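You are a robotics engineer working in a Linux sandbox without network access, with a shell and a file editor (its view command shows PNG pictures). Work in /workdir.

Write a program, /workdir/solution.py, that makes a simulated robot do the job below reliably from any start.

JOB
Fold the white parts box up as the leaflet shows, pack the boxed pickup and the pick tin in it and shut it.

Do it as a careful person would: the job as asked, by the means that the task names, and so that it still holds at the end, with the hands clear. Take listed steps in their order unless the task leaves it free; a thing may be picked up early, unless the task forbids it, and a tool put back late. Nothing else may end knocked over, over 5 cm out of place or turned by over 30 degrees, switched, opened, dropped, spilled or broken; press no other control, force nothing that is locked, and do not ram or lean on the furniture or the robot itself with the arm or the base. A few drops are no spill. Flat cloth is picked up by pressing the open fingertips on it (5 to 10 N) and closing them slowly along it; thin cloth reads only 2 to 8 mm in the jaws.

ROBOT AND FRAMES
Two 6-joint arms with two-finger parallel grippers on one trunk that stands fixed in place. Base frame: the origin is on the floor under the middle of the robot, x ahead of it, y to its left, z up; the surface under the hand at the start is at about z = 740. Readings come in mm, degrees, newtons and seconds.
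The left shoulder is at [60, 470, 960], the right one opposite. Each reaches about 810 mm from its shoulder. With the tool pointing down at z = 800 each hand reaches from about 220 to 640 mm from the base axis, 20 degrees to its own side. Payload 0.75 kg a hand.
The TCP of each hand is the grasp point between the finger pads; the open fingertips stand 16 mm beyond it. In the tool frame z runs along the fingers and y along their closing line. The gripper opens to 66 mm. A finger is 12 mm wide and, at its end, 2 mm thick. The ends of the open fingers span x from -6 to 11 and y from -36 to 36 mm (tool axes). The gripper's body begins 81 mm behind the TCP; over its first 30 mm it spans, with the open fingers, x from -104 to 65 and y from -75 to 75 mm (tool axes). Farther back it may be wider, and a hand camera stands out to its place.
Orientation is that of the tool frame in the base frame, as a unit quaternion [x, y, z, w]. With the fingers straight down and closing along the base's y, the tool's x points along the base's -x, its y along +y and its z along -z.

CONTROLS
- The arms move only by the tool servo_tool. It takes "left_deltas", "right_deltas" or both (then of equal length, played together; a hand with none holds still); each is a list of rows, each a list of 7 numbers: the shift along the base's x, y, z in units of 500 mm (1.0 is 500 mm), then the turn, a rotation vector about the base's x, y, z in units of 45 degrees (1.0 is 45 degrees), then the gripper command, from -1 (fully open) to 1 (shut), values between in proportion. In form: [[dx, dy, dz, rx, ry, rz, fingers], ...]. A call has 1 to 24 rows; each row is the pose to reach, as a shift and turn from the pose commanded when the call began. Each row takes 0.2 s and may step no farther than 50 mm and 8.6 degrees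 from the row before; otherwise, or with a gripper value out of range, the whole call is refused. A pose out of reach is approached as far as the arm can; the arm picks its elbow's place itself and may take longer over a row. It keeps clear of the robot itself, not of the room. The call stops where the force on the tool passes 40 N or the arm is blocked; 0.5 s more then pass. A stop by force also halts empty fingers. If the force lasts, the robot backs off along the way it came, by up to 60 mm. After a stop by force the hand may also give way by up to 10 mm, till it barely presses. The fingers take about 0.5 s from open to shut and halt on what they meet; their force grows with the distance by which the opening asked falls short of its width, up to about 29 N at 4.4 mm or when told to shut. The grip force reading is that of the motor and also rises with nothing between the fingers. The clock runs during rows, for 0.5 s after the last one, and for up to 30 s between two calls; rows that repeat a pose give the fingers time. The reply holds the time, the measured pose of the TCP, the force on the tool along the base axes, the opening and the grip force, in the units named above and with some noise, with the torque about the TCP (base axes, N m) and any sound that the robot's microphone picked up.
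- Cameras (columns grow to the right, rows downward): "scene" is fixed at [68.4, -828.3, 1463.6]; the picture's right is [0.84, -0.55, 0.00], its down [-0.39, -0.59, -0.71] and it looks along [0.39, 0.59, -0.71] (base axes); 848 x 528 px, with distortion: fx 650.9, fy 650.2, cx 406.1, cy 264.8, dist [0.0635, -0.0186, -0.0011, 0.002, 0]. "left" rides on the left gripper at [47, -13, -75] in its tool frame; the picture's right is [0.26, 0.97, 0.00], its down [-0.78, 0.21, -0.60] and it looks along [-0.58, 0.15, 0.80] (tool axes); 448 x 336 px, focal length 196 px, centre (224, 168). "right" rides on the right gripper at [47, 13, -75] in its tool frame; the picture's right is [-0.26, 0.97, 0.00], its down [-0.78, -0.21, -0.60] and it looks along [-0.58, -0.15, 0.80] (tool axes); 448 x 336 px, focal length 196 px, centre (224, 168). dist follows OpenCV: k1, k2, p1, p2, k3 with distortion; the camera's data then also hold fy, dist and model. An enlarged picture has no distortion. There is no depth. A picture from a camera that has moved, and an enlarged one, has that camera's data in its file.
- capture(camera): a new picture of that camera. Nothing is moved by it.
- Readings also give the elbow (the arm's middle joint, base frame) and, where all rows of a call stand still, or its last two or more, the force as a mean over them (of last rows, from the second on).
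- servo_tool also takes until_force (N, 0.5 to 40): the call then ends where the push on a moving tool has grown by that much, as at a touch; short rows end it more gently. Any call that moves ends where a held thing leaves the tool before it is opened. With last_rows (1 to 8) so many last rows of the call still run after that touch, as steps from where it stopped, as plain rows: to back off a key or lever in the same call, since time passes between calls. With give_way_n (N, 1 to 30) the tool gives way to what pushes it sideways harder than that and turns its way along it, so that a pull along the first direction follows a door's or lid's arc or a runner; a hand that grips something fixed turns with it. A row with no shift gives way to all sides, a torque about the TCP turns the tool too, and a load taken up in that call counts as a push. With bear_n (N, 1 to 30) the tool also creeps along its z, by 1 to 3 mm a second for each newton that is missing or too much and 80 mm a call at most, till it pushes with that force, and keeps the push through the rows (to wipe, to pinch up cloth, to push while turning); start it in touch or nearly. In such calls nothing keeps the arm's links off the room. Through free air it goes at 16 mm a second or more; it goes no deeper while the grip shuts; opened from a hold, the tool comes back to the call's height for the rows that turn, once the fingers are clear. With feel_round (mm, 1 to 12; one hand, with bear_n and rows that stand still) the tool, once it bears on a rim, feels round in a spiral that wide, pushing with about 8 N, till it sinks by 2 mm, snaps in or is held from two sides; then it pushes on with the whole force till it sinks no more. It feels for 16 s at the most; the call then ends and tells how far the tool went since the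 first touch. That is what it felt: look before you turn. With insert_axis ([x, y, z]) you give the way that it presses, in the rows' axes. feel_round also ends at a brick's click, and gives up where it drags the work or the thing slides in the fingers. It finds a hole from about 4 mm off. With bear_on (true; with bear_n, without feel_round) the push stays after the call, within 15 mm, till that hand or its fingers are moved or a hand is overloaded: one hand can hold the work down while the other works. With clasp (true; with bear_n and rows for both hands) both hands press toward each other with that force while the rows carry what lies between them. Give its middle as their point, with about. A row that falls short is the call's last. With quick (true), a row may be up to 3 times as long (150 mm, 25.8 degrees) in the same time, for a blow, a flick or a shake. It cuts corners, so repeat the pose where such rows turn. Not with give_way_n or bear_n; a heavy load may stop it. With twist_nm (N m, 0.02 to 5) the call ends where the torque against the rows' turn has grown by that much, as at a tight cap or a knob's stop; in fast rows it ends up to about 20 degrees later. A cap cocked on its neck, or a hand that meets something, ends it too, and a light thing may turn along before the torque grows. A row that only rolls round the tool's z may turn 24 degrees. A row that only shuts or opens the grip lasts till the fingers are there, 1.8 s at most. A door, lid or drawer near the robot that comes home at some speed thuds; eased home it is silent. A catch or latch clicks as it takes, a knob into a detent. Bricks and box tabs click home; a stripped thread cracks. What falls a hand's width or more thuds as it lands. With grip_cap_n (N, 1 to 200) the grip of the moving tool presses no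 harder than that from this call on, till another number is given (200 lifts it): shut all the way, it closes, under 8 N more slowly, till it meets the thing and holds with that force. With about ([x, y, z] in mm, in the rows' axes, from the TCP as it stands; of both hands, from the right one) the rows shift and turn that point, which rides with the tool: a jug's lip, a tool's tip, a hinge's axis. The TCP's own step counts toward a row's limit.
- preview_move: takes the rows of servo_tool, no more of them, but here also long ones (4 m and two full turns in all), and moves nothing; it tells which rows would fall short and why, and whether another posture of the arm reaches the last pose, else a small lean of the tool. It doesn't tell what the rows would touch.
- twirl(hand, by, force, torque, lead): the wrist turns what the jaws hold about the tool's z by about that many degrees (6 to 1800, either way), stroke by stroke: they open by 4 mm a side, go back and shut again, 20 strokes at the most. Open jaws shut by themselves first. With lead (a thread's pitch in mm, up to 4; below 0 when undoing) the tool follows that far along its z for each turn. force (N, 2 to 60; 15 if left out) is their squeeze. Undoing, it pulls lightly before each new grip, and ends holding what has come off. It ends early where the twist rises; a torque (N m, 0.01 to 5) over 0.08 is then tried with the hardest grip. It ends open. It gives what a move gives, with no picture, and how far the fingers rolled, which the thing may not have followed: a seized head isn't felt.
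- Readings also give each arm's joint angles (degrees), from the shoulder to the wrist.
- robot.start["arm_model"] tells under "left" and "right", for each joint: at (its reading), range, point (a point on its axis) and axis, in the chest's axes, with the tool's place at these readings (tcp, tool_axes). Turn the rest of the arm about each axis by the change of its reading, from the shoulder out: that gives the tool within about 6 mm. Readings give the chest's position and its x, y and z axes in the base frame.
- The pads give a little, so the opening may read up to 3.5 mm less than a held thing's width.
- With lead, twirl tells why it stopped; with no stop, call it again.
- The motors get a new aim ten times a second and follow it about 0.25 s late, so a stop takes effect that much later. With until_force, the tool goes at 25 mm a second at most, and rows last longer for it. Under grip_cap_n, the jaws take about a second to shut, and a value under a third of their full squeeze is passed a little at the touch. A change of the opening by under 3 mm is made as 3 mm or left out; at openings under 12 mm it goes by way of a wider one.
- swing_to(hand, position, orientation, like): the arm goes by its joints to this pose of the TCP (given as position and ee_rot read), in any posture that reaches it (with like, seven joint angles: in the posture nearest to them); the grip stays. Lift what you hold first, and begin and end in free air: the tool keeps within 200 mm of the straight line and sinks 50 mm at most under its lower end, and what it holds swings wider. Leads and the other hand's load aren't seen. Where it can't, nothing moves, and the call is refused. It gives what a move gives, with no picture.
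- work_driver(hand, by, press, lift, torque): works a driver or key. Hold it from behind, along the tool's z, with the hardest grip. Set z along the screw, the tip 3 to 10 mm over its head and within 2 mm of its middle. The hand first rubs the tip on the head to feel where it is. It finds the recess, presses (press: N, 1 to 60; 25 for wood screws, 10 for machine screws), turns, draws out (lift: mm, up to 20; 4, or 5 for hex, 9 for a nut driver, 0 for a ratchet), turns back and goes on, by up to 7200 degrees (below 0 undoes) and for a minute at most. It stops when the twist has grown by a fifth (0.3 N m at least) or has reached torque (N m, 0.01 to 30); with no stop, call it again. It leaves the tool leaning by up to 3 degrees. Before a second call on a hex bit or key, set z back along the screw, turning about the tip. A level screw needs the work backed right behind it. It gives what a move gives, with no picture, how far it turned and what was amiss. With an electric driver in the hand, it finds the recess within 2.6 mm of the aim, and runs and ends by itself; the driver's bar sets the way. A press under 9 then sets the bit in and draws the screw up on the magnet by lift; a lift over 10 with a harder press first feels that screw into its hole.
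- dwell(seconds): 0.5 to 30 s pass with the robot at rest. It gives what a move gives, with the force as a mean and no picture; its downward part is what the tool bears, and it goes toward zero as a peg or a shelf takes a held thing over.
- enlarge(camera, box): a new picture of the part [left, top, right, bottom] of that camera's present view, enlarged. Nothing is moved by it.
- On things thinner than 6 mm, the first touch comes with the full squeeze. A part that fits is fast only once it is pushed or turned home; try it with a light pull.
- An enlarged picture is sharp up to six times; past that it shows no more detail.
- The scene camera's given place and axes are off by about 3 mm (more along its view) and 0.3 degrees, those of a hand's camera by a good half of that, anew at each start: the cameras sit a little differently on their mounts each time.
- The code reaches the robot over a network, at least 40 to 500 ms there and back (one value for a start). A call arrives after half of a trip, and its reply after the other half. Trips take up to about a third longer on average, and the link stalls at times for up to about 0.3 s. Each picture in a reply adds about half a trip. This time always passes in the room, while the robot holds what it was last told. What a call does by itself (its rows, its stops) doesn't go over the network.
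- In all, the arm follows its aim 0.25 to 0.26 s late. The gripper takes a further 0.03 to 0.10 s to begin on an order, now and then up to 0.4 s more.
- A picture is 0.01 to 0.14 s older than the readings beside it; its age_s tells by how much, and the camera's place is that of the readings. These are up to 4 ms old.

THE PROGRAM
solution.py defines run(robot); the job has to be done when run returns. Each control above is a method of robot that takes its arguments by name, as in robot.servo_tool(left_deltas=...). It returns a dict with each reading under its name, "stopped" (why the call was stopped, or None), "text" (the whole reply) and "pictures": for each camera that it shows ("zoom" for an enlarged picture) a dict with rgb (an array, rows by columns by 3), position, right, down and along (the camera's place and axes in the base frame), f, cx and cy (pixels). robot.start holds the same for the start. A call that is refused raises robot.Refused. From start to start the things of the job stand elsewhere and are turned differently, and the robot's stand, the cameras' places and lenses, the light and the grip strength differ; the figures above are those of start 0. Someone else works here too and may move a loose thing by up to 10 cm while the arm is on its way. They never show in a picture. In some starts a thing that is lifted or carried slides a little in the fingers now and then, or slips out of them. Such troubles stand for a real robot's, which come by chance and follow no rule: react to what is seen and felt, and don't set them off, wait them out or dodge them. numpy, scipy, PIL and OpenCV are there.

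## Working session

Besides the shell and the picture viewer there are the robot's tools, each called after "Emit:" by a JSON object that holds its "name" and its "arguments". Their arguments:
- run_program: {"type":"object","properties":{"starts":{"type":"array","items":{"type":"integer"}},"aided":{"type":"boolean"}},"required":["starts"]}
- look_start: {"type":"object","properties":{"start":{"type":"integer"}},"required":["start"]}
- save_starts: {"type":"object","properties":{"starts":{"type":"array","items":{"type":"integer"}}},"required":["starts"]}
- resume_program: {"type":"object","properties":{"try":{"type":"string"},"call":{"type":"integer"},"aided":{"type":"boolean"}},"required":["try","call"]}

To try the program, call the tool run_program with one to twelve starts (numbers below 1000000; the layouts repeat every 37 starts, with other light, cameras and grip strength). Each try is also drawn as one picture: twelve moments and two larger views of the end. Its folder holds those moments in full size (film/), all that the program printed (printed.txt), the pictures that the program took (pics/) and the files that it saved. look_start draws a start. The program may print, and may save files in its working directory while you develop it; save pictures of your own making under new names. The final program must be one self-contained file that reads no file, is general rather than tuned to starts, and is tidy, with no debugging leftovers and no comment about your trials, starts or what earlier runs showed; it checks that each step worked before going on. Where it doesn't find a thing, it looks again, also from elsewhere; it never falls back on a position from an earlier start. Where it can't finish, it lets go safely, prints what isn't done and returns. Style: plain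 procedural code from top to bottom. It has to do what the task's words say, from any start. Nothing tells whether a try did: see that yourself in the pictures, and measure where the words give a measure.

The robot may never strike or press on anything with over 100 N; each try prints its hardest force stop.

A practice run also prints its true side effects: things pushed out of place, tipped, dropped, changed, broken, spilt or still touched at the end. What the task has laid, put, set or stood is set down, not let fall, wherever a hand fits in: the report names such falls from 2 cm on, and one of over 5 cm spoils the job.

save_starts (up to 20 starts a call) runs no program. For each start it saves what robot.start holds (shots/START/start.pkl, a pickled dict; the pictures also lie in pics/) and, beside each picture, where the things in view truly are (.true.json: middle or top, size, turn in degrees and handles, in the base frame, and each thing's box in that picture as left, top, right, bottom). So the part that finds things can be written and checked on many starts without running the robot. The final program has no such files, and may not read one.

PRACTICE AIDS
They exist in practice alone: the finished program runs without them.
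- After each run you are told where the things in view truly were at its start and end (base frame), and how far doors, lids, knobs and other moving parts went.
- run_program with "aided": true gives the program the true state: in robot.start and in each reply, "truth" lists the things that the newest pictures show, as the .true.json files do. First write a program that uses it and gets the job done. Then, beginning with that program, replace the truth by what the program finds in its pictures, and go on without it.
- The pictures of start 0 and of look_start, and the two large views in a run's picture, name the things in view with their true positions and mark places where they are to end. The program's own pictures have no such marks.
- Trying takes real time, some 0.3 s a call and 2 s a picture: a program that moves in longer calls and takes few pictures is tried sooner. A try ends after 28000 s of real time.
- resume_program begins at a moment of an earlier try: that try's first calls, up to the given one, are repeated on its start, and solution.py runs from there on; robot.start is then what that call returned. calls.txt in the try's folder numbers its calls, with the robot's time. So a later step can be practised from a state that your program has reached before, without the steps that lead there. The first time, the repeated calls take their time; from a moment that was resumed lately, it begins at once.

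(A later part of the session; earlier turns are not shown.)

View /tmp/m0.png

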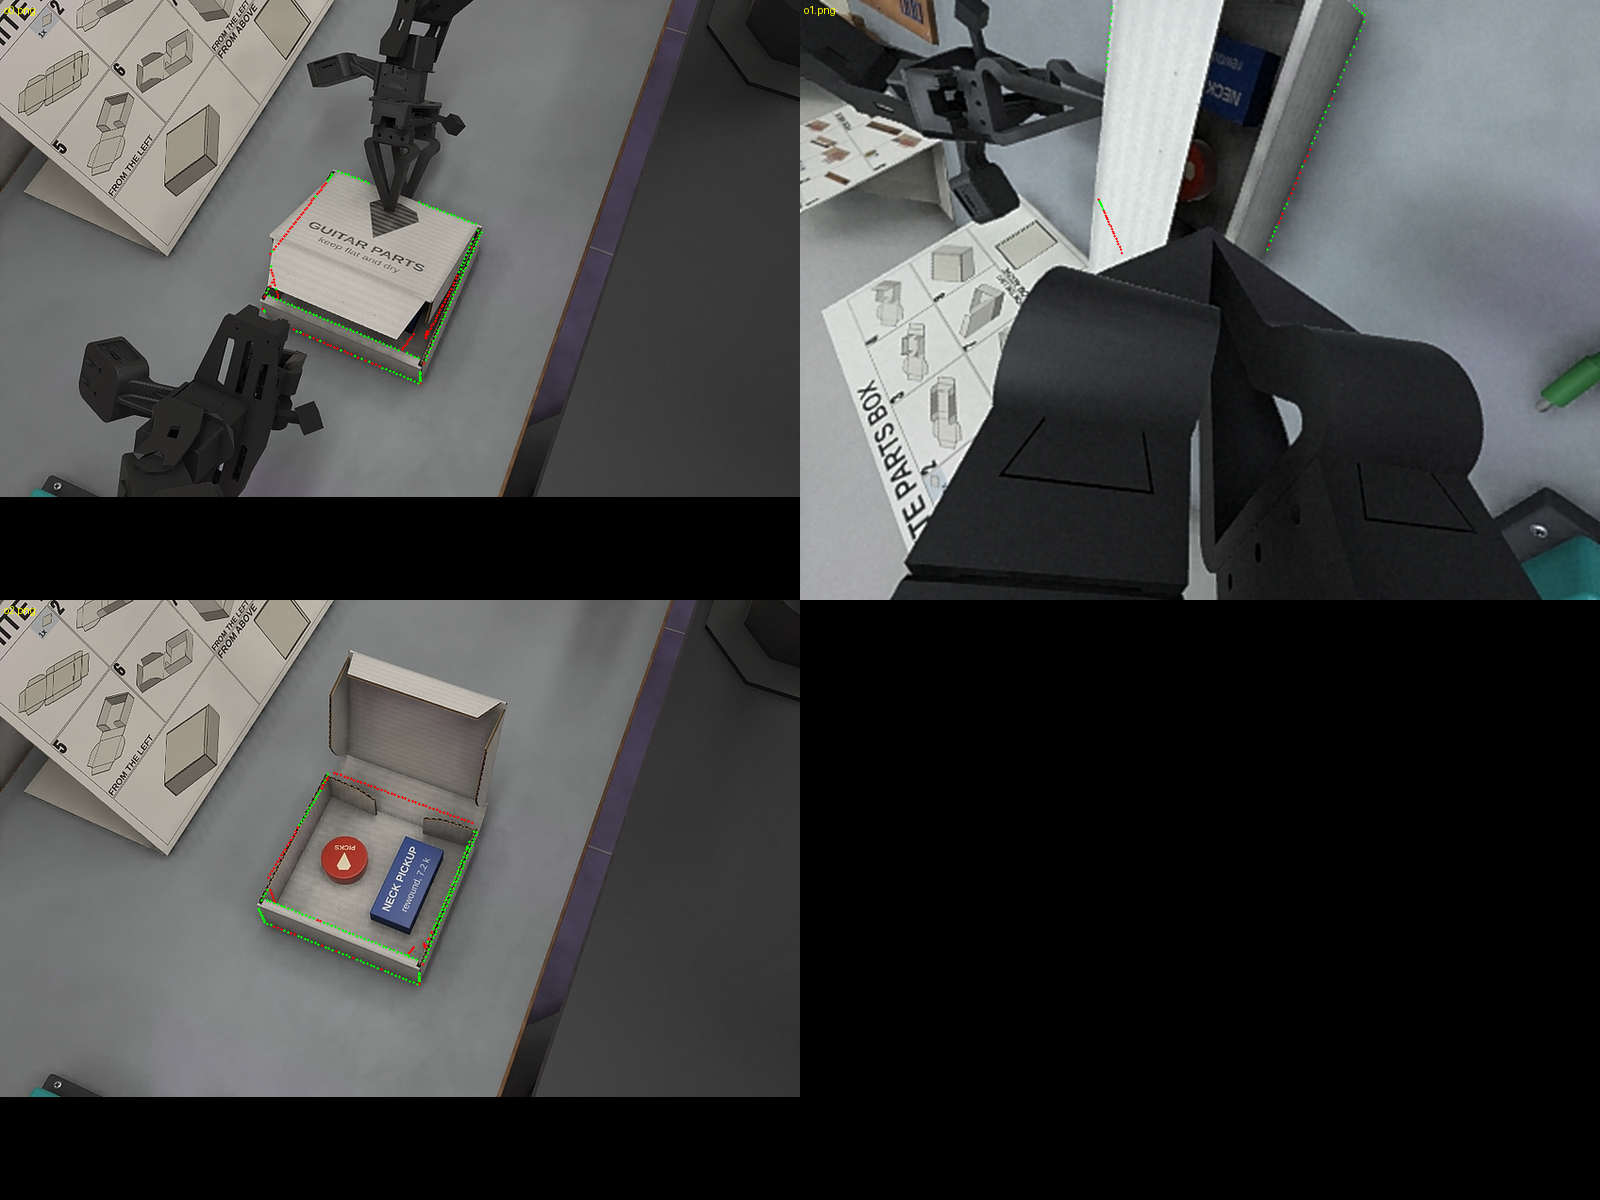

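```bash
cd /workdir; f() { sed 's/T=[0-9~()]* //; s/I=[0-9~()]* //; s/Eb[fn]=[0-9]*~[0-9()]* //g' | cut -c1-175; }; for s in 37 43; do echo "== $s retry"; sed -n '/STEP shut 1/,$p' runs/056_start$s/log.txt | head -9 | f; done;  for s in 39 3 18 19; do echo "== $s"; sed -n '/CHECKPOINT pack/,$p' runs/056_start$s/log.txt | sed '/FAILED/q' | grep -v '^    \. r\|choose' | tail -n +5 | f | awk 'NR<=6 || /look|STOP|force|FAILED/ || NR%3==0'; done
```

```text
== 37 retry
STEP shut 1
  look159 s141/156 s390/459 B=49~2(44) L=26~2(33) P=80~2(76) box=[401.2 -33.1   0.3] off=[-2.8  0.9  0.3] BAD
  slide [401.2 -33.1   0.3] [392. -55.   0.] {'right': 25}
  look160 NOFIT r0/7 B=49~2(44) L=26~2(33) box=[401.2 -33.1   0.3] off=[-2.8  0.9  0.3]
  look161 s425/452  box=[401.3 -33.2   0.3] off=[-2.7  0.8  0.3]
  look162 s428/460  box=[401.3 -33.3   0.3] off=[-2.7  0.7  0.3]
  slide [401.3 -33.3   0.3] [392. -55.   0.] {'right': 25}
  look163 NOFIT r0/8  box=[401.3 -33.3   0.3] off=[-2.7  0.7  0.3]
  look164 s432/453  box=[401.3 -33.3   0.3] off=[-2.7  0.7  0.3]
== 43 retry
STEP shut 1
  look146 s163/201 s384/465 B=43~1(41) L=21~1(24) P=63~1(61) box=[402.2 -33.9   0.3] off=[ 0.2 -4.9 -0.7]
  slide [402.2 -33.9   0.3] [392. -55.   0.] {'right': 16}
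  flight right [-8, 25]
  look147 NOFIT r7/167 B=43~1(2) L=21~1(120) Wf=93~1(104) Wn=98~1(117) box=[402.2 -33.9   0.3] off=[ 40.2 -35.9  -0.7]
  look148 NOFIT s87/370 B=43~1(2) L=21~2(120) Wf=93~1(104) Wn=98~1(117) box=[402.2 -33.9   0.3] off=[ 40.2 -35.9  -0.7]
FAILED the box is not where it was
STEP shut 2
  look149 NOFIT s105/304 B=43~1(23) L=21~2(68) P=63~1(61) box=[402.2 -33.9   0.3] off=[ 41.2 -34.9  -0.7]
== 39
  look141 s380/428  box=[396.8 -41.7   1.6] off=[ 4.8  2.3 -0.4]
  look142 l120/141 box=[397.6 -41.6   1.9] off=[ 5.6  2.4 -0.1] BAD
    . l #747 tip=[-5.7 75.7 51.5] miss=[-5.7 -1.8 -3. ] F=[ 1 -1 16] w=65.8/0.1 | box=392,-41,2 t0
  look143 r158/178 box=[397.6 -37.7   1.7] off=[ 5.6  2.3 -0.3] BAD
  look144 s178/216 r56/71 s324/372 r127/152 B=25~1(24) L=-1~1(-0) P=57~1(58) box=[396.1 -38.1   1.2] off=[ 4.1  1.9 -0.8] BAD
CHECKPOINT raised call 759
  look145 s59/72 l46/46 s173/205 l45/46 L=52~1(53) P=64~2(58) box=[396.2 -37.3   1.2] off=[5.2 1.7 0.2] BAD
    . l #776 tip=[  0.9  63.2 122.1] miss=[ 0.9 -1.4 -2.2] F=[-2  3  2] w=34.1/0.3 | P=85
    . l #779 tip=[  0.3  56.  100.4] miss=[ 0.3 -4.5  0.8] F=[1 2 3] w=30.4/1.1 | B=89 L=62
   STOP stopped in row 3 (left hand): the held thing left the tool; the commanded pose is now the measured one
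    . l #785 tip=[12.3 61.3 74.6] miss=[12.3  8.4  0.3] F=[0 0 0] w=65.8/0.1 | L=89 P=90 box=395,-7,1 t0
  look146 NOFIT s51/155 L=93~2(95) box=[396.2 -37.3   1.2] off=[ -7.8 -37.3   0.2]
FAILED the lid does not stay shut
== 3
  look136 s326/363  box=[410.9 -48.1  -0.7] off=[3.9 2.9 0.3]
  look137 l276/311 box=[410.3 -47.2  -0.6] off=[3.3 3.8 0.4] BAD
    . l #730 tip=[-3.8 76.3 52.5] miss=[-3.8 -1.2 -2. ] F=[ 2 -3 15] w=65.5/0.0 | box=407,-50,-1 t1
  look138 r128/141 box=[410.1 -46.2  -0.4] off=[3.1 3.8 0.6] BAD
  look139 s142/170 r54/75 s299/332 r108/159 B=19~2(22) L=11~2(7) P=51~1(51) box=[410.3 -45.9  -0.6] off=[3.3 3.1 0.4] BAD
CHECKPOINT raised call 742
  look140 s39/46 l21/51 s150/202 l43/98 L=66~2(57) P=77~1(50) box=[410.5 -44.3  -0.3] off=[3.5 2.7 0.7] BAD
    . l #759 tip=[ 4.5 78.3 83.4] miss=[ 4.5  4.8 -1.7] F=[-3  7  3] w=33.6/0.0 | L=59 P=121
    . l #762 tip=[ 3.6 67.2 81.8] miss=[3.6 1.8 0.4] F=[1 1 1] w=29.4/0.0 | P=137
    . l #765 tip=[-1.2 56.6 70.5] miss=[-1.2  3.7 -3.9] F=[-5  4  3] w=31.8/0.0 | 
    . l #768 tip=[-0.4 62.9 46.3] miss=[-0.4  8.5 -9.1] F=[0 1 3] w=65.8/0.1 | 
  look141 s126/126 s102/182 L=65~2(33) P=87~1(77) box=[412.7 -40.3  -0.1] off=[ 3.7  2.7 -0.1] BAD
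FAILED the lid does not stay shut
== 18
  look135 s342/363  box=[394.7 -42.9   0.8] off=[-0.3  2.1 -0.2]
  look136 l119/138 box=[394.3 -43.1   1. ] off=[-0.7  1.9  0. ]
    . l #708 tip=[-1.  77.1 52.1] miss=[-1.  -0.4 -2.4] F=[ 1 -1 17] w=65.8/0.0 | box=394,-43,0 t0
  look137 r112/127 box=[393.4 -41.1   0.9] off=[-0.6  1.9  0.9]
  look138 s165/181 r52/73 s315/336 r119/154 B=7~1(7) L=25~1(25) P=54~1(54) box=[396.3 -39.    2.2] off=[0.3 2.  0.2]
CHECKPOINT raised call 720
  look139 s40/49 l11/67 s89/193 l11/96 B=91~1(6) L=44~2(121) P=-4~2(54) Wf=90~1(105) Wn=95~0(109) box=[390.2 -38.    3.5] off=[ -3.8 -43.    0.5] BAD
    . l #737 tip=[  0.6  59.  162.4] miss=[ 0.6  3.4 -4.6] F=[ 3 -4 -2] w=35.0/0.1 | 
    . l #740 tip=[ -3.1  57.  102.7] miss=[-3.1 -3.6  3.1] F=[ 0 -2  1] w=29.2/0.1 | Wn=108 P=68
    . l #743 tip=[-0.8 67.2 63.7] miss=[-0.8 -2.1  3.6] F=[1 0 3] w=23.5/0.6 | B=11 P=103
    . l #746 tip=[-0.  55.2 68.7] miss=[-0.   1.2  3.8] F=[ 0 -1 10] w=65.1/0.0 | 
  look140 s67/124 s88/171 L=86~1(74) P=87~2(62) box=[397.4 -33.3   3.4] off=[  2.4 -42.3   0.4] BAD
CHECKPOINT shut call 754
== 19
  look142 s364/394 box=[394.9 -44.7  -0. ] off=[ 0.9  5.3 -0. ] BAD
  look143 l276/310 box=[394.6 -44.3   0.2] off=[0.6 5.7 0.2] BAD
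    . l #764 tip=[-3.6 76.6 51.8] miss=[-3.6 -0.9 -2.7] F=[ 3 -3 15] w=65.6/0.0 | box=394,-45,0 t0
  look144 r161/176 box=[395.1 -40.2  -0.1] off=[ 1.1  4.8 -0.1] BAD
  look145 s164/194 r69/72 s312/350 r141/150 B=24~1(23) L=3~1(5) P=52~1(52) box=[394.  -39.5  -0.2] off=[1.  4.5 0.8] BAD
CHECKPOINT raised call 776
  look146 s47/55 l57/59 s97/140 l60/166 L=50~2(54) P=25~4(52) box=[386.9 -35.5   0.2] off=[-5.1  5.5  0.2] BAD
    . l #793 tip=[ -1.3  63.5 141.1] miss=[-1.3 -1.2 -3.9] F=[-1  0  2] w=34.9/0.1 | 
    . l #796 tip=[  0.7  56.9 101.7] miss=[ 0.7 -3.6  2.1] F=[1 2 3] w=29.8/1.2 | B=88 L=62 P=112
   STOP stopped in row 3 (left hand): the held thing left the tool; the commanded pose is now the measured one
    . l #802 tip=[ 2.1 60.  65.8] miss=[ 2.1  7.1 -8.5] F=[-1  1 -1] w=65.9/0.5 | 
  look147 s95/128 s175/227 L=68~2(95) box=[385.8 -30.5   0.6] off=[-6.2  4.5  0.6]
FAILED the lid does not stay shut
```

```bash
cd /workdir && wc -l src/*.py && cat dev/mk.sh
```

```text
  163 src/a_base.py
  301 src/b_see.py
  181 src/c_room.py
  180 src/d_move.py
  105 src/dev.py
  297 src/e_plan.py
  332 src/f_fold.py
  212 src/g_pack.py
  103 src/h_lid.py
  144 src/i_run.py
    3 src/t_exp.py
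 2021 total
cd /workdir
cat src/[a-s]_*.py src/dev.py ${1:-src/t_exp.py} > solution.py
python3 -c "import ast;ast.parse(open('solution.py').read())"
```

```bash
cd /workdir && cat src/a_base.py src/b_see.py
```

```text
import itertools

import cv2
import numpy as np
from scipy.optimize import least_squares
from scipy.spatial.transform import Rotation

HANDS = ('left', 'right')
UP = np.array([0., 0., 1.])
BENCH = 740.
NOW = {}    # the robot, its last readings and what is known about the room


class Failed(Exception):
    """A step did not work and cannot be made good."""


def unit(v):
    v = np.asarray(v, float)
    return v / np.linalg.norm(v)


def turn(*degrees):
    """Rotation matrix of a rotation vector in degrees."""
    return cv2.Rodrigues(np.radians(np.array(degrees, float).ravel()))[0]


def turn_of(R):
    """Rotation vector of a rotation matrix, in degrees."""
    return Rotation.from_matrix(R).as_rotvec(degrees=True)


def sin(degrees):
    return np.sin(np.radians(degrees))


def cos(degrees):
    return np.cos(np.radians(degrees))


# ---------------------------------------------------------------- the arms' geometry

SHOULDER = {'left': np.array([60., 470, 960]), 'right': np.array([60., -470, 960])}
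JOINT_LOW = np.array([-175., -104, 2, -175, -105, -175])
JOINT_HIGH = np.array([175., 70, 178, 175, 126, 175])
FLANGE = np.array([[0., 0, 1], [0, 1, 0], [-1, 0, 0]])
UPPER_ARM, FOREARM, HAND_LENGTH = np.array([60., 0, 300]), 300., 199.8


def forward(hand, q):
    """TCP position and axes at joint angles q, then each joint's axis and a point on it."""
    waist = turn(0, 0, q[0])
    fore = waist @ turn(0, q[1] + q[2] - 90, 0)
    rolled = fore @ turn(q[3], 0, 0)
    palm = rolled @ turn(0, q[4], 0)
    shoulder = SHOULDER[hand]
    elbow = shoulder + waist @ turn(0, q[1], 0) @ UPPER_ARM
    wrist = elbow + FOREARM * fore[:, 0]
    axes = np.array([UP, waist[:, 1], waist[:, 1], fore[:, 0], rolled[:, 1], palm[:, 0]])
    points = np.array([shoulder, shoulder, elbow, wrist, wrist, wrist])
    return wrist + HAND_LENGTH * palm[:, 0], palm @ turn(q[5], 0, 0) @ FLANGE, axes, points


def inverse(hand, p, R):
    """Joint angles for a TCP pose, elbow up and wrist bent down; None if it is too far."""
    w = p - HAND_LENGTH * R[:, 2] - SHOULDER[hand]
    d, a = np.linalg.norm(w), np.linalg.norm(UPPER_ARM)
    if d >= a + FOREARM:
        return None
    rise = np.arcsin(w[2] / d)
    upper = rise + np.arccos((a * a + d * d - FOREARM ** 2) / (2 * a * d)) + np.arctan2(UPPER_ARM[0], UPPER_ARM[2])
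    lower = rise - np.arccos((FOREARM ** 2 + d * d - a * a) / (2 * FOREARM * d))
    q = np.degrees([np.arctan2(w[1], w[0]), np.pi / 2 - upper, upper - lower])
    M = (turn(0, 0, q[0]) @ turn(0, q[1] + q[2] - 90, 0)).T @ R @ FLANGE.T
    wrist = [np.arctan2(M[1, 0], -M[2, 0]), np.arccos(np.clip(M[0, 0], -1, 1)), np.arctan2(M[0, 1], M[0, 2])]
    return np.r_[q, np.degrees(wrist)]


def read_pose(reply, hand):
    return np.array(reply[hand + '_position'], float), Rotation.from_quat(reply[hand + '_ee_rot']).as_matrix()


# ---------------------------------------------------------------- the blank's geometry
# Box frame: origin on the bench under the floor's middle, u across the blank, v toward the
# front wall, z up. Panel: parent, point on the crease, its axis, outline, which edges are cut.

HALF_CARD = 1.5


def make_panels():
    panels = {'floor': (None, None, None, [(86.5, -81.6), (86.5, 81.6), (-86.5, 81.6), (-86.5, -81.6)], [])}
    for name, parent, v, half, cuts in (
            ('front', 'floor', 81.6, [(88, 81.6), (88, 132.5)], [0, 2]),
            ('top', 'front', 132.5, [(88, 132.5), (84, 139.5)], []),
            ('inner', 'top', 139.5, [(84, 139.5), (81, 189.3)], [0, 2]),
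            ('back', 'floor', -81.6, [(87, -81.6), (87, -134)], [0, 2]),
            ('lid', 'back', -134, [(82.5, -134), (82.5, -287)], []),
            ('flap', 'lid', -287, [(77.7, -288.5), (66, -331.7)], [0, 1, 2])):
        panels[name] = (parent, (0, v), (np.sign(v), 0), half + [(-a, b) for a, b in half[::-1]], cuts)
    for side, s in (('far', 1), ('near', -1)):
        wall = [(86.5, -79), (138.2, -79), (138.2, 79), (86.5, 79)]
        ear = [(136.3, 79), (136.3, 118.7), (126.7, 138.6), (90, 138.6), (90, 79)]
        wing = [(82.5, -139), (91, -142), (99, -148), (108, -157), (126.5, -188), (126.5, -265), (82.5, -281.5)]
        panels[side + ' side'] = ('floor', (s * 86.5, 0), (0, -s), [(s * u, v) for u, v in wall], [1])
        for end, e in (('front', 1), ('back', -1)):
            outline = [(s * u, e * v) for u, v in ear]
            panels[f'{side} {end} ear'] = (side + ' side', (0, e * 79), (e, 0), outline, [0, 1, 2, 3])
        panels[side + ' wing'] = ('lid', (s * 82.5, 0), (0, -s), [(s * u, v) for u, v in wing], range(6))
    return panels


PANELS = make_panels()
CREASES = list(PANELS)[1:]


def half_planes(outline):
    """Outward normals of a convex outline's sides, and their distances from the origin."""
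    poly = np.array(outline, float)
    normal = (np.roll(poly, -1, 0) - poly)[:, ::-1] * [1, -1]
    normal *= (np.sign(((poly - poly.mean(0)) * normal).sum(1)) / np.linalg.norm(normal, axis=1))[:, None]
    return normal, (poly * normal).sum(1)


OUTLINES = {name: half_planes(panel[3]) for name, panel in PANELS.items()}


def make_edge_points():
    """Points along the flat blank's cut edges and creases: panel, the panel beyond, place, tangent, outward normal."""
    lines = [(name, name, poly[c], poly[(c + 1) % len(poly)]) for name, (_, _, _, poly, cuts) in PANELS.items() for c in cuts]
    for s in (1, -1):
        lines += [('floor', 'floor', (s * 29.3, 73), (s * 66.3, 73)), ('inner', 'inner', (0, 189.3), (s * 30.3, 189.3)),
                  ('inner', 'inner', (s * 30.3, 192.3), (s * 64.3, 192.3)), ('inner', 'inner', (s * 64.3, 189.3), (s * 81, 189.3))]
    for name in CREASES:
        parent, point, axis, poly, _ = PANELS[name]
        ends = sorted(poly, key=lambda corner: abs(np.subtract(corner, point) @ axis[::-1]))[:2]
        lines += [(name, parent, *ends), (parent, name, *ends)]
    points = []
    for name, beyond, a, b in lines:
        a, b, inside = np.r_[a, 0.], np.r_[b, 0.], np.r_[np.mean(PANELS[name][3], 0), 0]
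        length, along = np.linalg.norm(b - a), unit(b - a)
        out = np.cross(along, UP) * np.sign(np.cross(along, UP) @ (a - inside))
        for d in np.linspace(2.5, length - 2.5, max(2, int(length / 4))):
            points.append((name, beyond, a + d * along + .8 * out * (name != beyond), along, out))
    return [np.array(column) for column in zip(*points)]


EDGE_PANEL, EDGE_BEYOND, EDGE_PLACE, EDGE_ALONG, EDGE_OUT = make_edge_points()
EDGES_OF = {name: np.nonzero(EDGE_PANEL == name)[0] for name in PANELS}
EDGES_TO = {name: np.nonzero(EDGE_BEYOND == name)[0] for name in PANELS}
EDGE_CUT = EDGE_PANEL == EDGE_BEYOND


def panel_frames(angles):
    """For each panel, the rotation and shift that take its flat places to the box frame."""
    frames = {'floor': (np.eye(3), HALF_CARD * UP)}
    for name, angle in zip(CREASES, angles):
        parent, point, axis, _, _ = PANELS[name]
        R, point = turn(axis[0] * angle, axis[1] * angle, 0), np.r_[point, 0]
        above, shift = frames[parent]
        frames[name] = (above @ R, shift + above @ (point - R @ point))
    return frames


# ---------------------------------------------------------------- seeing the blank
# One Kalman filter holds the blank's place, its creases, each arm's joint and camera errors and
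# the scene camera's error. Pictures correct it through the blank's cut edges.

PLACE = np.arange(3)
FOLD = {name: 3 + i for i, name in enumerate(CREASES)}
ERRORS = {'left': np.arange(17, 29), 'right': np.arange(29, 41), 'scene': np.arange(41, 47)}
JITTER = np.arange(47, 53)
ARM_SPREAD = [1.2, .5, .5, 3, 3, 3] + [2] * 3 + [.2] * 3
MEAN = np.zeros(53)
COVARIANCE = np.diag(np.square([30, 30, 5] + [.05] * 14 + ARM_SPREAD * 2 + [4] * 3 + [.3] * 3 + [1] * 6))


def expect(index, value, spread):
    """Forget what was known about some of the filter's values."""
    index = np.atleast_1d(index)
    if value is not None:
        MEAN[index] = value
    COVARIANCE[index, :] = COVARIANCE[:, index] = 0
    COVARIANCE[index, index] = np.square(spread)


def angle(crease):
    return MEAN[FOLD[crease]]


def doubt(crease):
    return np.sqrt(COVARIANCE[FOLD[crease], FOLD[crease]])


def frames_with(**folds):
    """The panels' frames with some creases at other angles than now."""
    return panel_frames([folds.get(crease, angle(crease)) for crease in CREASES])


def box_pose(x=MEAN):
    return np.array([x[0], x[1], BENCH]), turn(0, 0, x[2])


def in_box(points):
    origin, axes = box_pose()
    return (np.asarray(points, float) - origin) @ axes


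def camera_axes(picture):
    return np.array(picture['position'], float), np.array([picture[k] for k in ('right', 'down', 'along')], float).T


def camera_pose(picture, x=MEAN):
    """True place and axes of a picture's camera, in the base frame."""
    camera = picture['camera']
    error = x[ERRORS[camera]]
    if camera == 'scene':
        eye, R = camera_axes(picture)
        return eye + error[:3], turn(error[3:]) @ R
    p, R = forward(camera, picture['joints'] + error[:6])[:2]
    place, axes = NOW['mount'][camera]
    return p + R @ (place + error[6:9]), R @ turn(error[9:]) @ axes


def pixels(picture, seen):
    """Pixels of points given in the camera's axes."""
    depth = np.maximum(seen[..., 2], 1e-3)
    x, y = seen[..., 0] / depth, seen[..., 1] / depth
    if picture.get('dist') is not None:
        k1, k2, p1, p2, k3 = picture['dist']
        r2 = np.minimum(x * x + y * y, 2)
        gain = 1 + r2 * (k1 + r2 * (k2 + r2 * k3))
        x, y = x * gain + 2 * p1 * x * y + p2 * (r2 + 2 * x * x), y * gain + p1 * (r2 + 2 * y * y) + 2 * p2 * x * y
    return np.stack([picture['cx'] - .5 + picture['f'] * x,
                     picture['cy'] - .5 + picture.get('fy', picture['f']) * y], -1)


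def project(picture, points):
    eye, R = camera_pose(picture)
    return pixels(picture, (points - eye) @ R)


def sample(image, xy):
    xy = np.asarray(xy, np.float32)
    rows = xy.reshape(-1, xy.shape[-2], 2)
    return cv2.remap(image, rows[..., 0], rows[..., 1], cv2.INTER_LINEAR).reshape(xy.shape[:-1] + image.shape[2:])


def behind_robot(picture):
    """Mask of the pixels that the arms cover, by their joint angles."""
    mask, (eye, R) = np.zeros(picture['grey'].shape, np.uint8), camera_pose(picture)
    ball = np.array([unit(way) for way in itertools.product((-1, 0, 1), repeat=3) if any(way)])
    for hand in HANDS:
        middles, radii = arm_balls(hand, picture['camera'] == hand)
        for seen in (middles[:, None] + radii[:, None, None] * ball - eye) @ R:
            if (seen[:, 2] > .2 * np.linalg.norm(seen, axis=1)).all():
                cv2.fillConvexPoly(mask, cv2.convexHull(np.int32(pixels(picture, seen))), 1)
    return mask


def prepare(picture, camera):
    """Add the joint readings, a grey image and masks of what the dark robot leaves free."""
    picture = dict(picture, camera=camera)
    if camera != 'scene':
        (eye, R), (place, axes) = camera_axes(picture), NOW['mount'][camera]
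        picture['joints'] = inverse(camera, eye - R @ axes.T @ place, R @ axes.T)
    rgb = np.asarray(picture['rgb'], np.float32)
    white = np.percentile(rgb.min(2), 95)
    picture['grey'] = cv2.GaussianBlur(rgb.min(2), (0, 0), .7) / white
    dark = cv2.morphologyEx(np.uint8(rgb.max(2) < .3 * white), cv2.MORPH_OPEN, np.ones((9, 9), np.uint8))
    dark |= behind_robot(picture) & (cv2.blur(rgb.max(2), (5, 5)) < .5 * white)
    for name, size in (('free', 9), ('open', 1)):
        picture[name] = np.pad(1 - np.float32(cv2.dilate(dark, np.ones((size, size), np.uint8)))[2:-2, 2:-2], 2)
    return picture


def photo(camera, middle=None, half=0):
    """A picture; of the scene camera, enlarged round a point if one is given."""
    if middle is None:
        reply = NOW['robot'].capture(camera=camera)
        note(reply)  # DEV
        return prepare(reply['pictures'][camera], camera)
    corners = project(NOW['overview'], middle + half * np.array([(a, b, 0) for a in (-1, 1) for b in (-1, 1)]))
    centre, size = corners.mean(0), np.array(NOW['overview']['grey'].shape[::-1])
    extent = size * min(1, (np.ptp(corners, axis=0) / size).max())
    corner = np.clip(centre - extent / 2, 0, size - extent)
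    reply = NOW['robot'].enlarge(camera='scene', box=[int(v) for v in np.r_[corner, corner + extent]])
    note(reply)  # DEV
    return prepare(reply['pictures']['zoom'], 'scene')


def view_of(picture, x):
    """The camera's place and axes in the box frame, and the panels' frames, by the values x."""
    (eye, R), (origin, axes) = camera_pose(picture, x), box_pose(x)
    return (eye - origin) @ axes + x[JITTER[:3]], turn(x[JITTER[3:]]) @ axes.T @ R, panel_frames(x[3:17])


def edge_points(eye, frames):
    """The edge points on the faces that look at the eye, with tangent, outward and face normal."""
    place, along, out, face = np.zeros((4,) + EDGE_PLACE.shape)
    for name, (R, shift) in frames.items():
        own = EDGES_OF[name]
        place[own], face[own] = EDGE_PLACE[own] @ R.T + shift, R[:, 2]
        along[own], out[own] = EDGE_ALONG[own] @ R.T, EDGE_OUT[own] @ R.T
    face *= np.sign(((eye - place) * face).sum(1))[:, None]
    return place + HALF_CARD * face, along, out, face


def outlined(eye, frames):
    """The numbers of the edge points that stand out from an eye: cut edges and far-folded creases that nothing hides."""
    place, _, out, face = edge_points(eye, frames)
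    beyond, inner = np.zeros((2,) + place.shape)
    for name, (R, _) in frames.items():
        beyond[EDGES_TO[name]] = inner[EDGES_OF[name]] = R[:, 2]
    corner = ((face * inner).sum(1) < 0) & ((beyond * inner).sum(1) < .4) & (((eye - place) * beyond).sum(1) > 0)
    shown = np.nonzero(EDGE_CUT | corner)[0]
    for name, (R, shift) in frames.items():
        a, e = (place[shown] - shift) @ R, (eye - shift) @ R
        part = a[:, 2] / (a[:, 2] - e[2] + 1e-9)
        normal, distance = OUTLINES[name]
        outside = ((a[:, :2] + part[:, None] * (e - a)[:, :2]) @ normal.T - distance).max(1)
        shown = shown[(part <= 0) | (part >= 1) | (outside > 2.5) | (EDGE_PANEL[shown] == name) | (EDGE_BEYOND[shown] == name)]
    return shown


def edges_in_view(picture, x, panels):
    """Of some panels' edge points that should show: the numbers, pixels and outward image normals,
    how wide the cut looks beside each, and whether its face looks up into the light."""
    eye, R, frames = view_of(picture, x)
    shown = outlined(eye, frames)
    shown = shown[np.isin(EDGE_PANEL[shown], panels)]
    place, along, out, face = [column[shown] for column in edge_points(eye, frames)]
    seen = (place - eye) @ R
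    at, distance = pixels(picture, seen), np.linalg.norm(seen, axis=1)
    normal = (pixels(picture, seen + along @ R) - at)[:, ::-1] * [1, -1]
    cut_shows = ((eye - place) * out).sum(1) > .2 * distance
    normal *= np.sign((normal * (pixels(picture, seen + (out - cut_shows[:, None] * face) @ R) - at)).sum(1))[:, None]
    normal /= np.linalg.norm(normal, axis=1)[:, None] + 1e-9
    width = ((pixels(picture, seen - 2 * HALF_CARD * face @ R) - at) * normal).sum(1).clip(0, 12) * EDGE_CUT[shown]
    facing = cut_shows & EDGE_CUT[shown] | (((eye - place) * face).sum(1) > np.where(EDGE_CUT[shown], .06, .2) * distance)
    free = sample(picture['free'], np.clip(np.vstack([at, (0, 0)]), -9, 9999)[None])[0, :-1] > .99
    return [column[(seen[:, 2] > 15) & facing & free] for column in (shown, at, normal, width, face[:, 2] > .8)]


def contrast(picture, edges, offsets):
    """How much an edge shows at some offsets along each point's normal. The grey falls from a face
    to its cut; beyond the cut of a shaded face it may rise again."""
    _, at, normal, width, lit = edges
    along = normal[:, None, ::-1] * [1, -1]

    def fall(line):
        inside, outside = [sum(sample(picture['grey'], line + s * normal[:, None] + k * along) for k in (-1, 0, 1)) / 3
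                           for s in (-1, 1)]
        return (inside - outside) * (sample(picture['free'], line) > .99), inside

    line = at[:, None] + np.asarray(offsets)[:, None] * normal[:, None]
    (drop, inside), (beyond, _) = fall(line), fall(line + width[:, None, None] * normal[:, None])
    return np.where(lit[:, None], drop * (inside > .45), drop.clip(0) - beyond.clip(None, 0))


def match(picture, edges, reach):
    """Offset of the nearest clear edge along each normal, and whether there is one."""
    offsets = np.arange(-reach - .5, reach + .6, .5)
    shows = contrast(picture, edges, offsets)
    before, middle, after = shows[:, :-2], shows[:, 1:-1], shows[:, 2:]
    peak = (middle >= before) & (middle > after) & (middle > .045) & (before > 0) & (after > 0)
    score = peak * np.minimum(middle, .15) * np.exp(-.7 * (offsets[1:-1] / reach) ** 2)
    best = np.arange(len(shows)), score.argmax(1)
    shift = .25 * (before - after)[best] / np.minimum((before - 2 * middle + after)[best], -1e-6)
    return offsets[1:-1][best[1]] + shift, score[best] > 0


def fit_edges(picture, start, panels, reach):
    """Iterated Kalman update from the values start; gives values, covariance and what matched."""
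    used = np.r_[PLACE, 3:17, ERRORS[picture['camera']], JITTER]
    prior = np.linalg.inv(COVARIANCE)
    x = start.copy()
    for reach in [r for r in (18, 12, 8, 5, 3, 2) if r <= reach]:
        edges = edges_in_view(picture, x, panels)
        shown, at, normal = edges[:3]
        if len(shown) < 10:
            return start, COVARIANCE.copy(), shown, np.zeros(len(shown), bool)
        offset, found = match(picture, edges, reach)
        J = np.zeros((len(shown), len(x)))
        for i in used:
            eye, R, frames = view_of(picture, x + .05 * np.eye(len(x))[i])
            J[:, i] = ((pixels(picture, (edge_points(eye, frames)[0][shown] - eye) @ R) - at) * normal).sum(1) / .05
        step, scale = np.zeros(len(x)), max(reach / 4, .5)
        for _ in range(8):
            weight = found / (1 + ((offset - J @ step) / scale) ** 2) ** 2 / (4 * scale ** 2)
            covariance = np.linalg.inv(prior + J.T @ (J * weight[:, None]))
            step = covariance @ (J.T @ (weight * offset) - prior @ (x - MEAN))
        x += step
        good = found & (np.abs(offset - J @ step) < 1.2)
    return x, covariance, shown, good


def support(picture, x, panels, width):
    """By how much the edge points of some panels that lie near an edge outweigh those that do not."""
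    edges, offsets = edges_in_view(picture, x, panels), np.arange(-width, width + 1.)
    near = (contrast(picture, edges, offsets) if len(edges[0]) else np.zeros((0, len(offsets)))).clip(0, .15)
    return ((near * (1 - .3 * (offsets / width) ** 2)).max(1) - .05).sum()


def scan(pictures, panels, choices, width):
    """The filter's values with all combinations of some choices (index: values), the best supported first."""
    tries = [MEAN.copy() for _ in itertools.product(*choices.values())]
    for x, values in zip(tries, itertools.product(*choices.values())):
        x[list(choices)] = values
    return sorted(tries, key=lambda x: .01 * np.abs(x - MEAN).sum() - sum(support(p, x, panels, width) for p in pictures))


def update(picture, panels, moved):
    """Correct the filter by some panels in a picture; False, with nothing changed, if they do not fit it."""
    camera, starts = picture['camera'], [MEAN]
    expect(JITTER, 0, [.3] * 3 + [.02] * 3 if camera == 'scene' else [.4] * 3 + [.12] * 3)
    wrist = ERRORS[camera][3:6]
    if camera != 'scene' and COVARIANCE[wrist[0], wrist[0]] > 2:
        starts = scan([picture], panels, dict(zip(wrist, [range(-8, 9, 2)] * 2 + [(-5, 0, 5)])), 5)[:4]
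    elif moved > 3:
        steps = np.arange(-round(moved / 2.5), round(moved / 2.5) + 1) * 5.
        starts += scan([picture], panels, {0: MEAN[0] + steps, 1: MEAN[1] + steps}, 4)[:2]
    x, covariance, shown, good = max((fit_edges(picture, start, panels, 12 if moved else 5) for start in starts),
                                     key=lambda fit: fit[3].sum())
    show_fit(picture, x, shown, good, moved)  # DEV
    fits = good.sum() >= max(30, .45 * len(shown))
    if fits:
        MEAN[:], COVARIANCE[:] = x, covariance
    return fits


def carried_by(crease):
    """A crease's panel and all panels that hang on it."""
    return [crease] + [name for child in CREASES if PANELS[child][0] == crease for name in carried_by(child)]


def sure_panels(unsure):
    return [name for name in PANELS if not any(name in carried_by(crease) for crease in unsure)]


def look(pictures, moved=1., unsure=None):
    """Correct the filter by some pictures; False if the blank fits none of them.
    The blank may have moved by some mm, and unsure gives the least and most that some creases may be at."""
    unsure = unsure or {}
    keep_look(pictures, moved, unsure)  # DEV
    drift = np.r_[moved, moved, moved / 3, [.4] * 14, ([.03] * 6 + [0] * 6) * 2, [0] * 12]
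    COVARIANCE[:] += np.diag(np.square(drift))
    fits = False
    for picture in pictures:
        fits |= update(picture, sure_panels(unsure), min(moved, 3) if fits else moved)
    if fits and unsure:
        for crease in sorted(unsure, key=CREASES.index):
            below = [other for other in carried_by(crease)[1:] if other in unsure]
            own = [name for name in carried_by(crease) if 'side' not in crease or name not in below]
            if below and 'side' not in crease:
                pair = {FOLD[name]: np.arange(unsure[name][0], unsure[name][1] + 1, 4.) for name in (crease, below[0])}
                MEAN[:] = scan(pictures, own, pair, 4)[0]
            x = scan(pictures, own, {FOLD[crease]: np.arange(unsure[crease][0], unsure[crease][1] + 1, 2.)}, 3)[0]
            expect(FOLD[crease], x[FOLD[crease]], 5)
        for picture in pictures:
            update(picture, list(PANELS), 0)
    done_look(fits, unsure)  # DEV
    return fits
```

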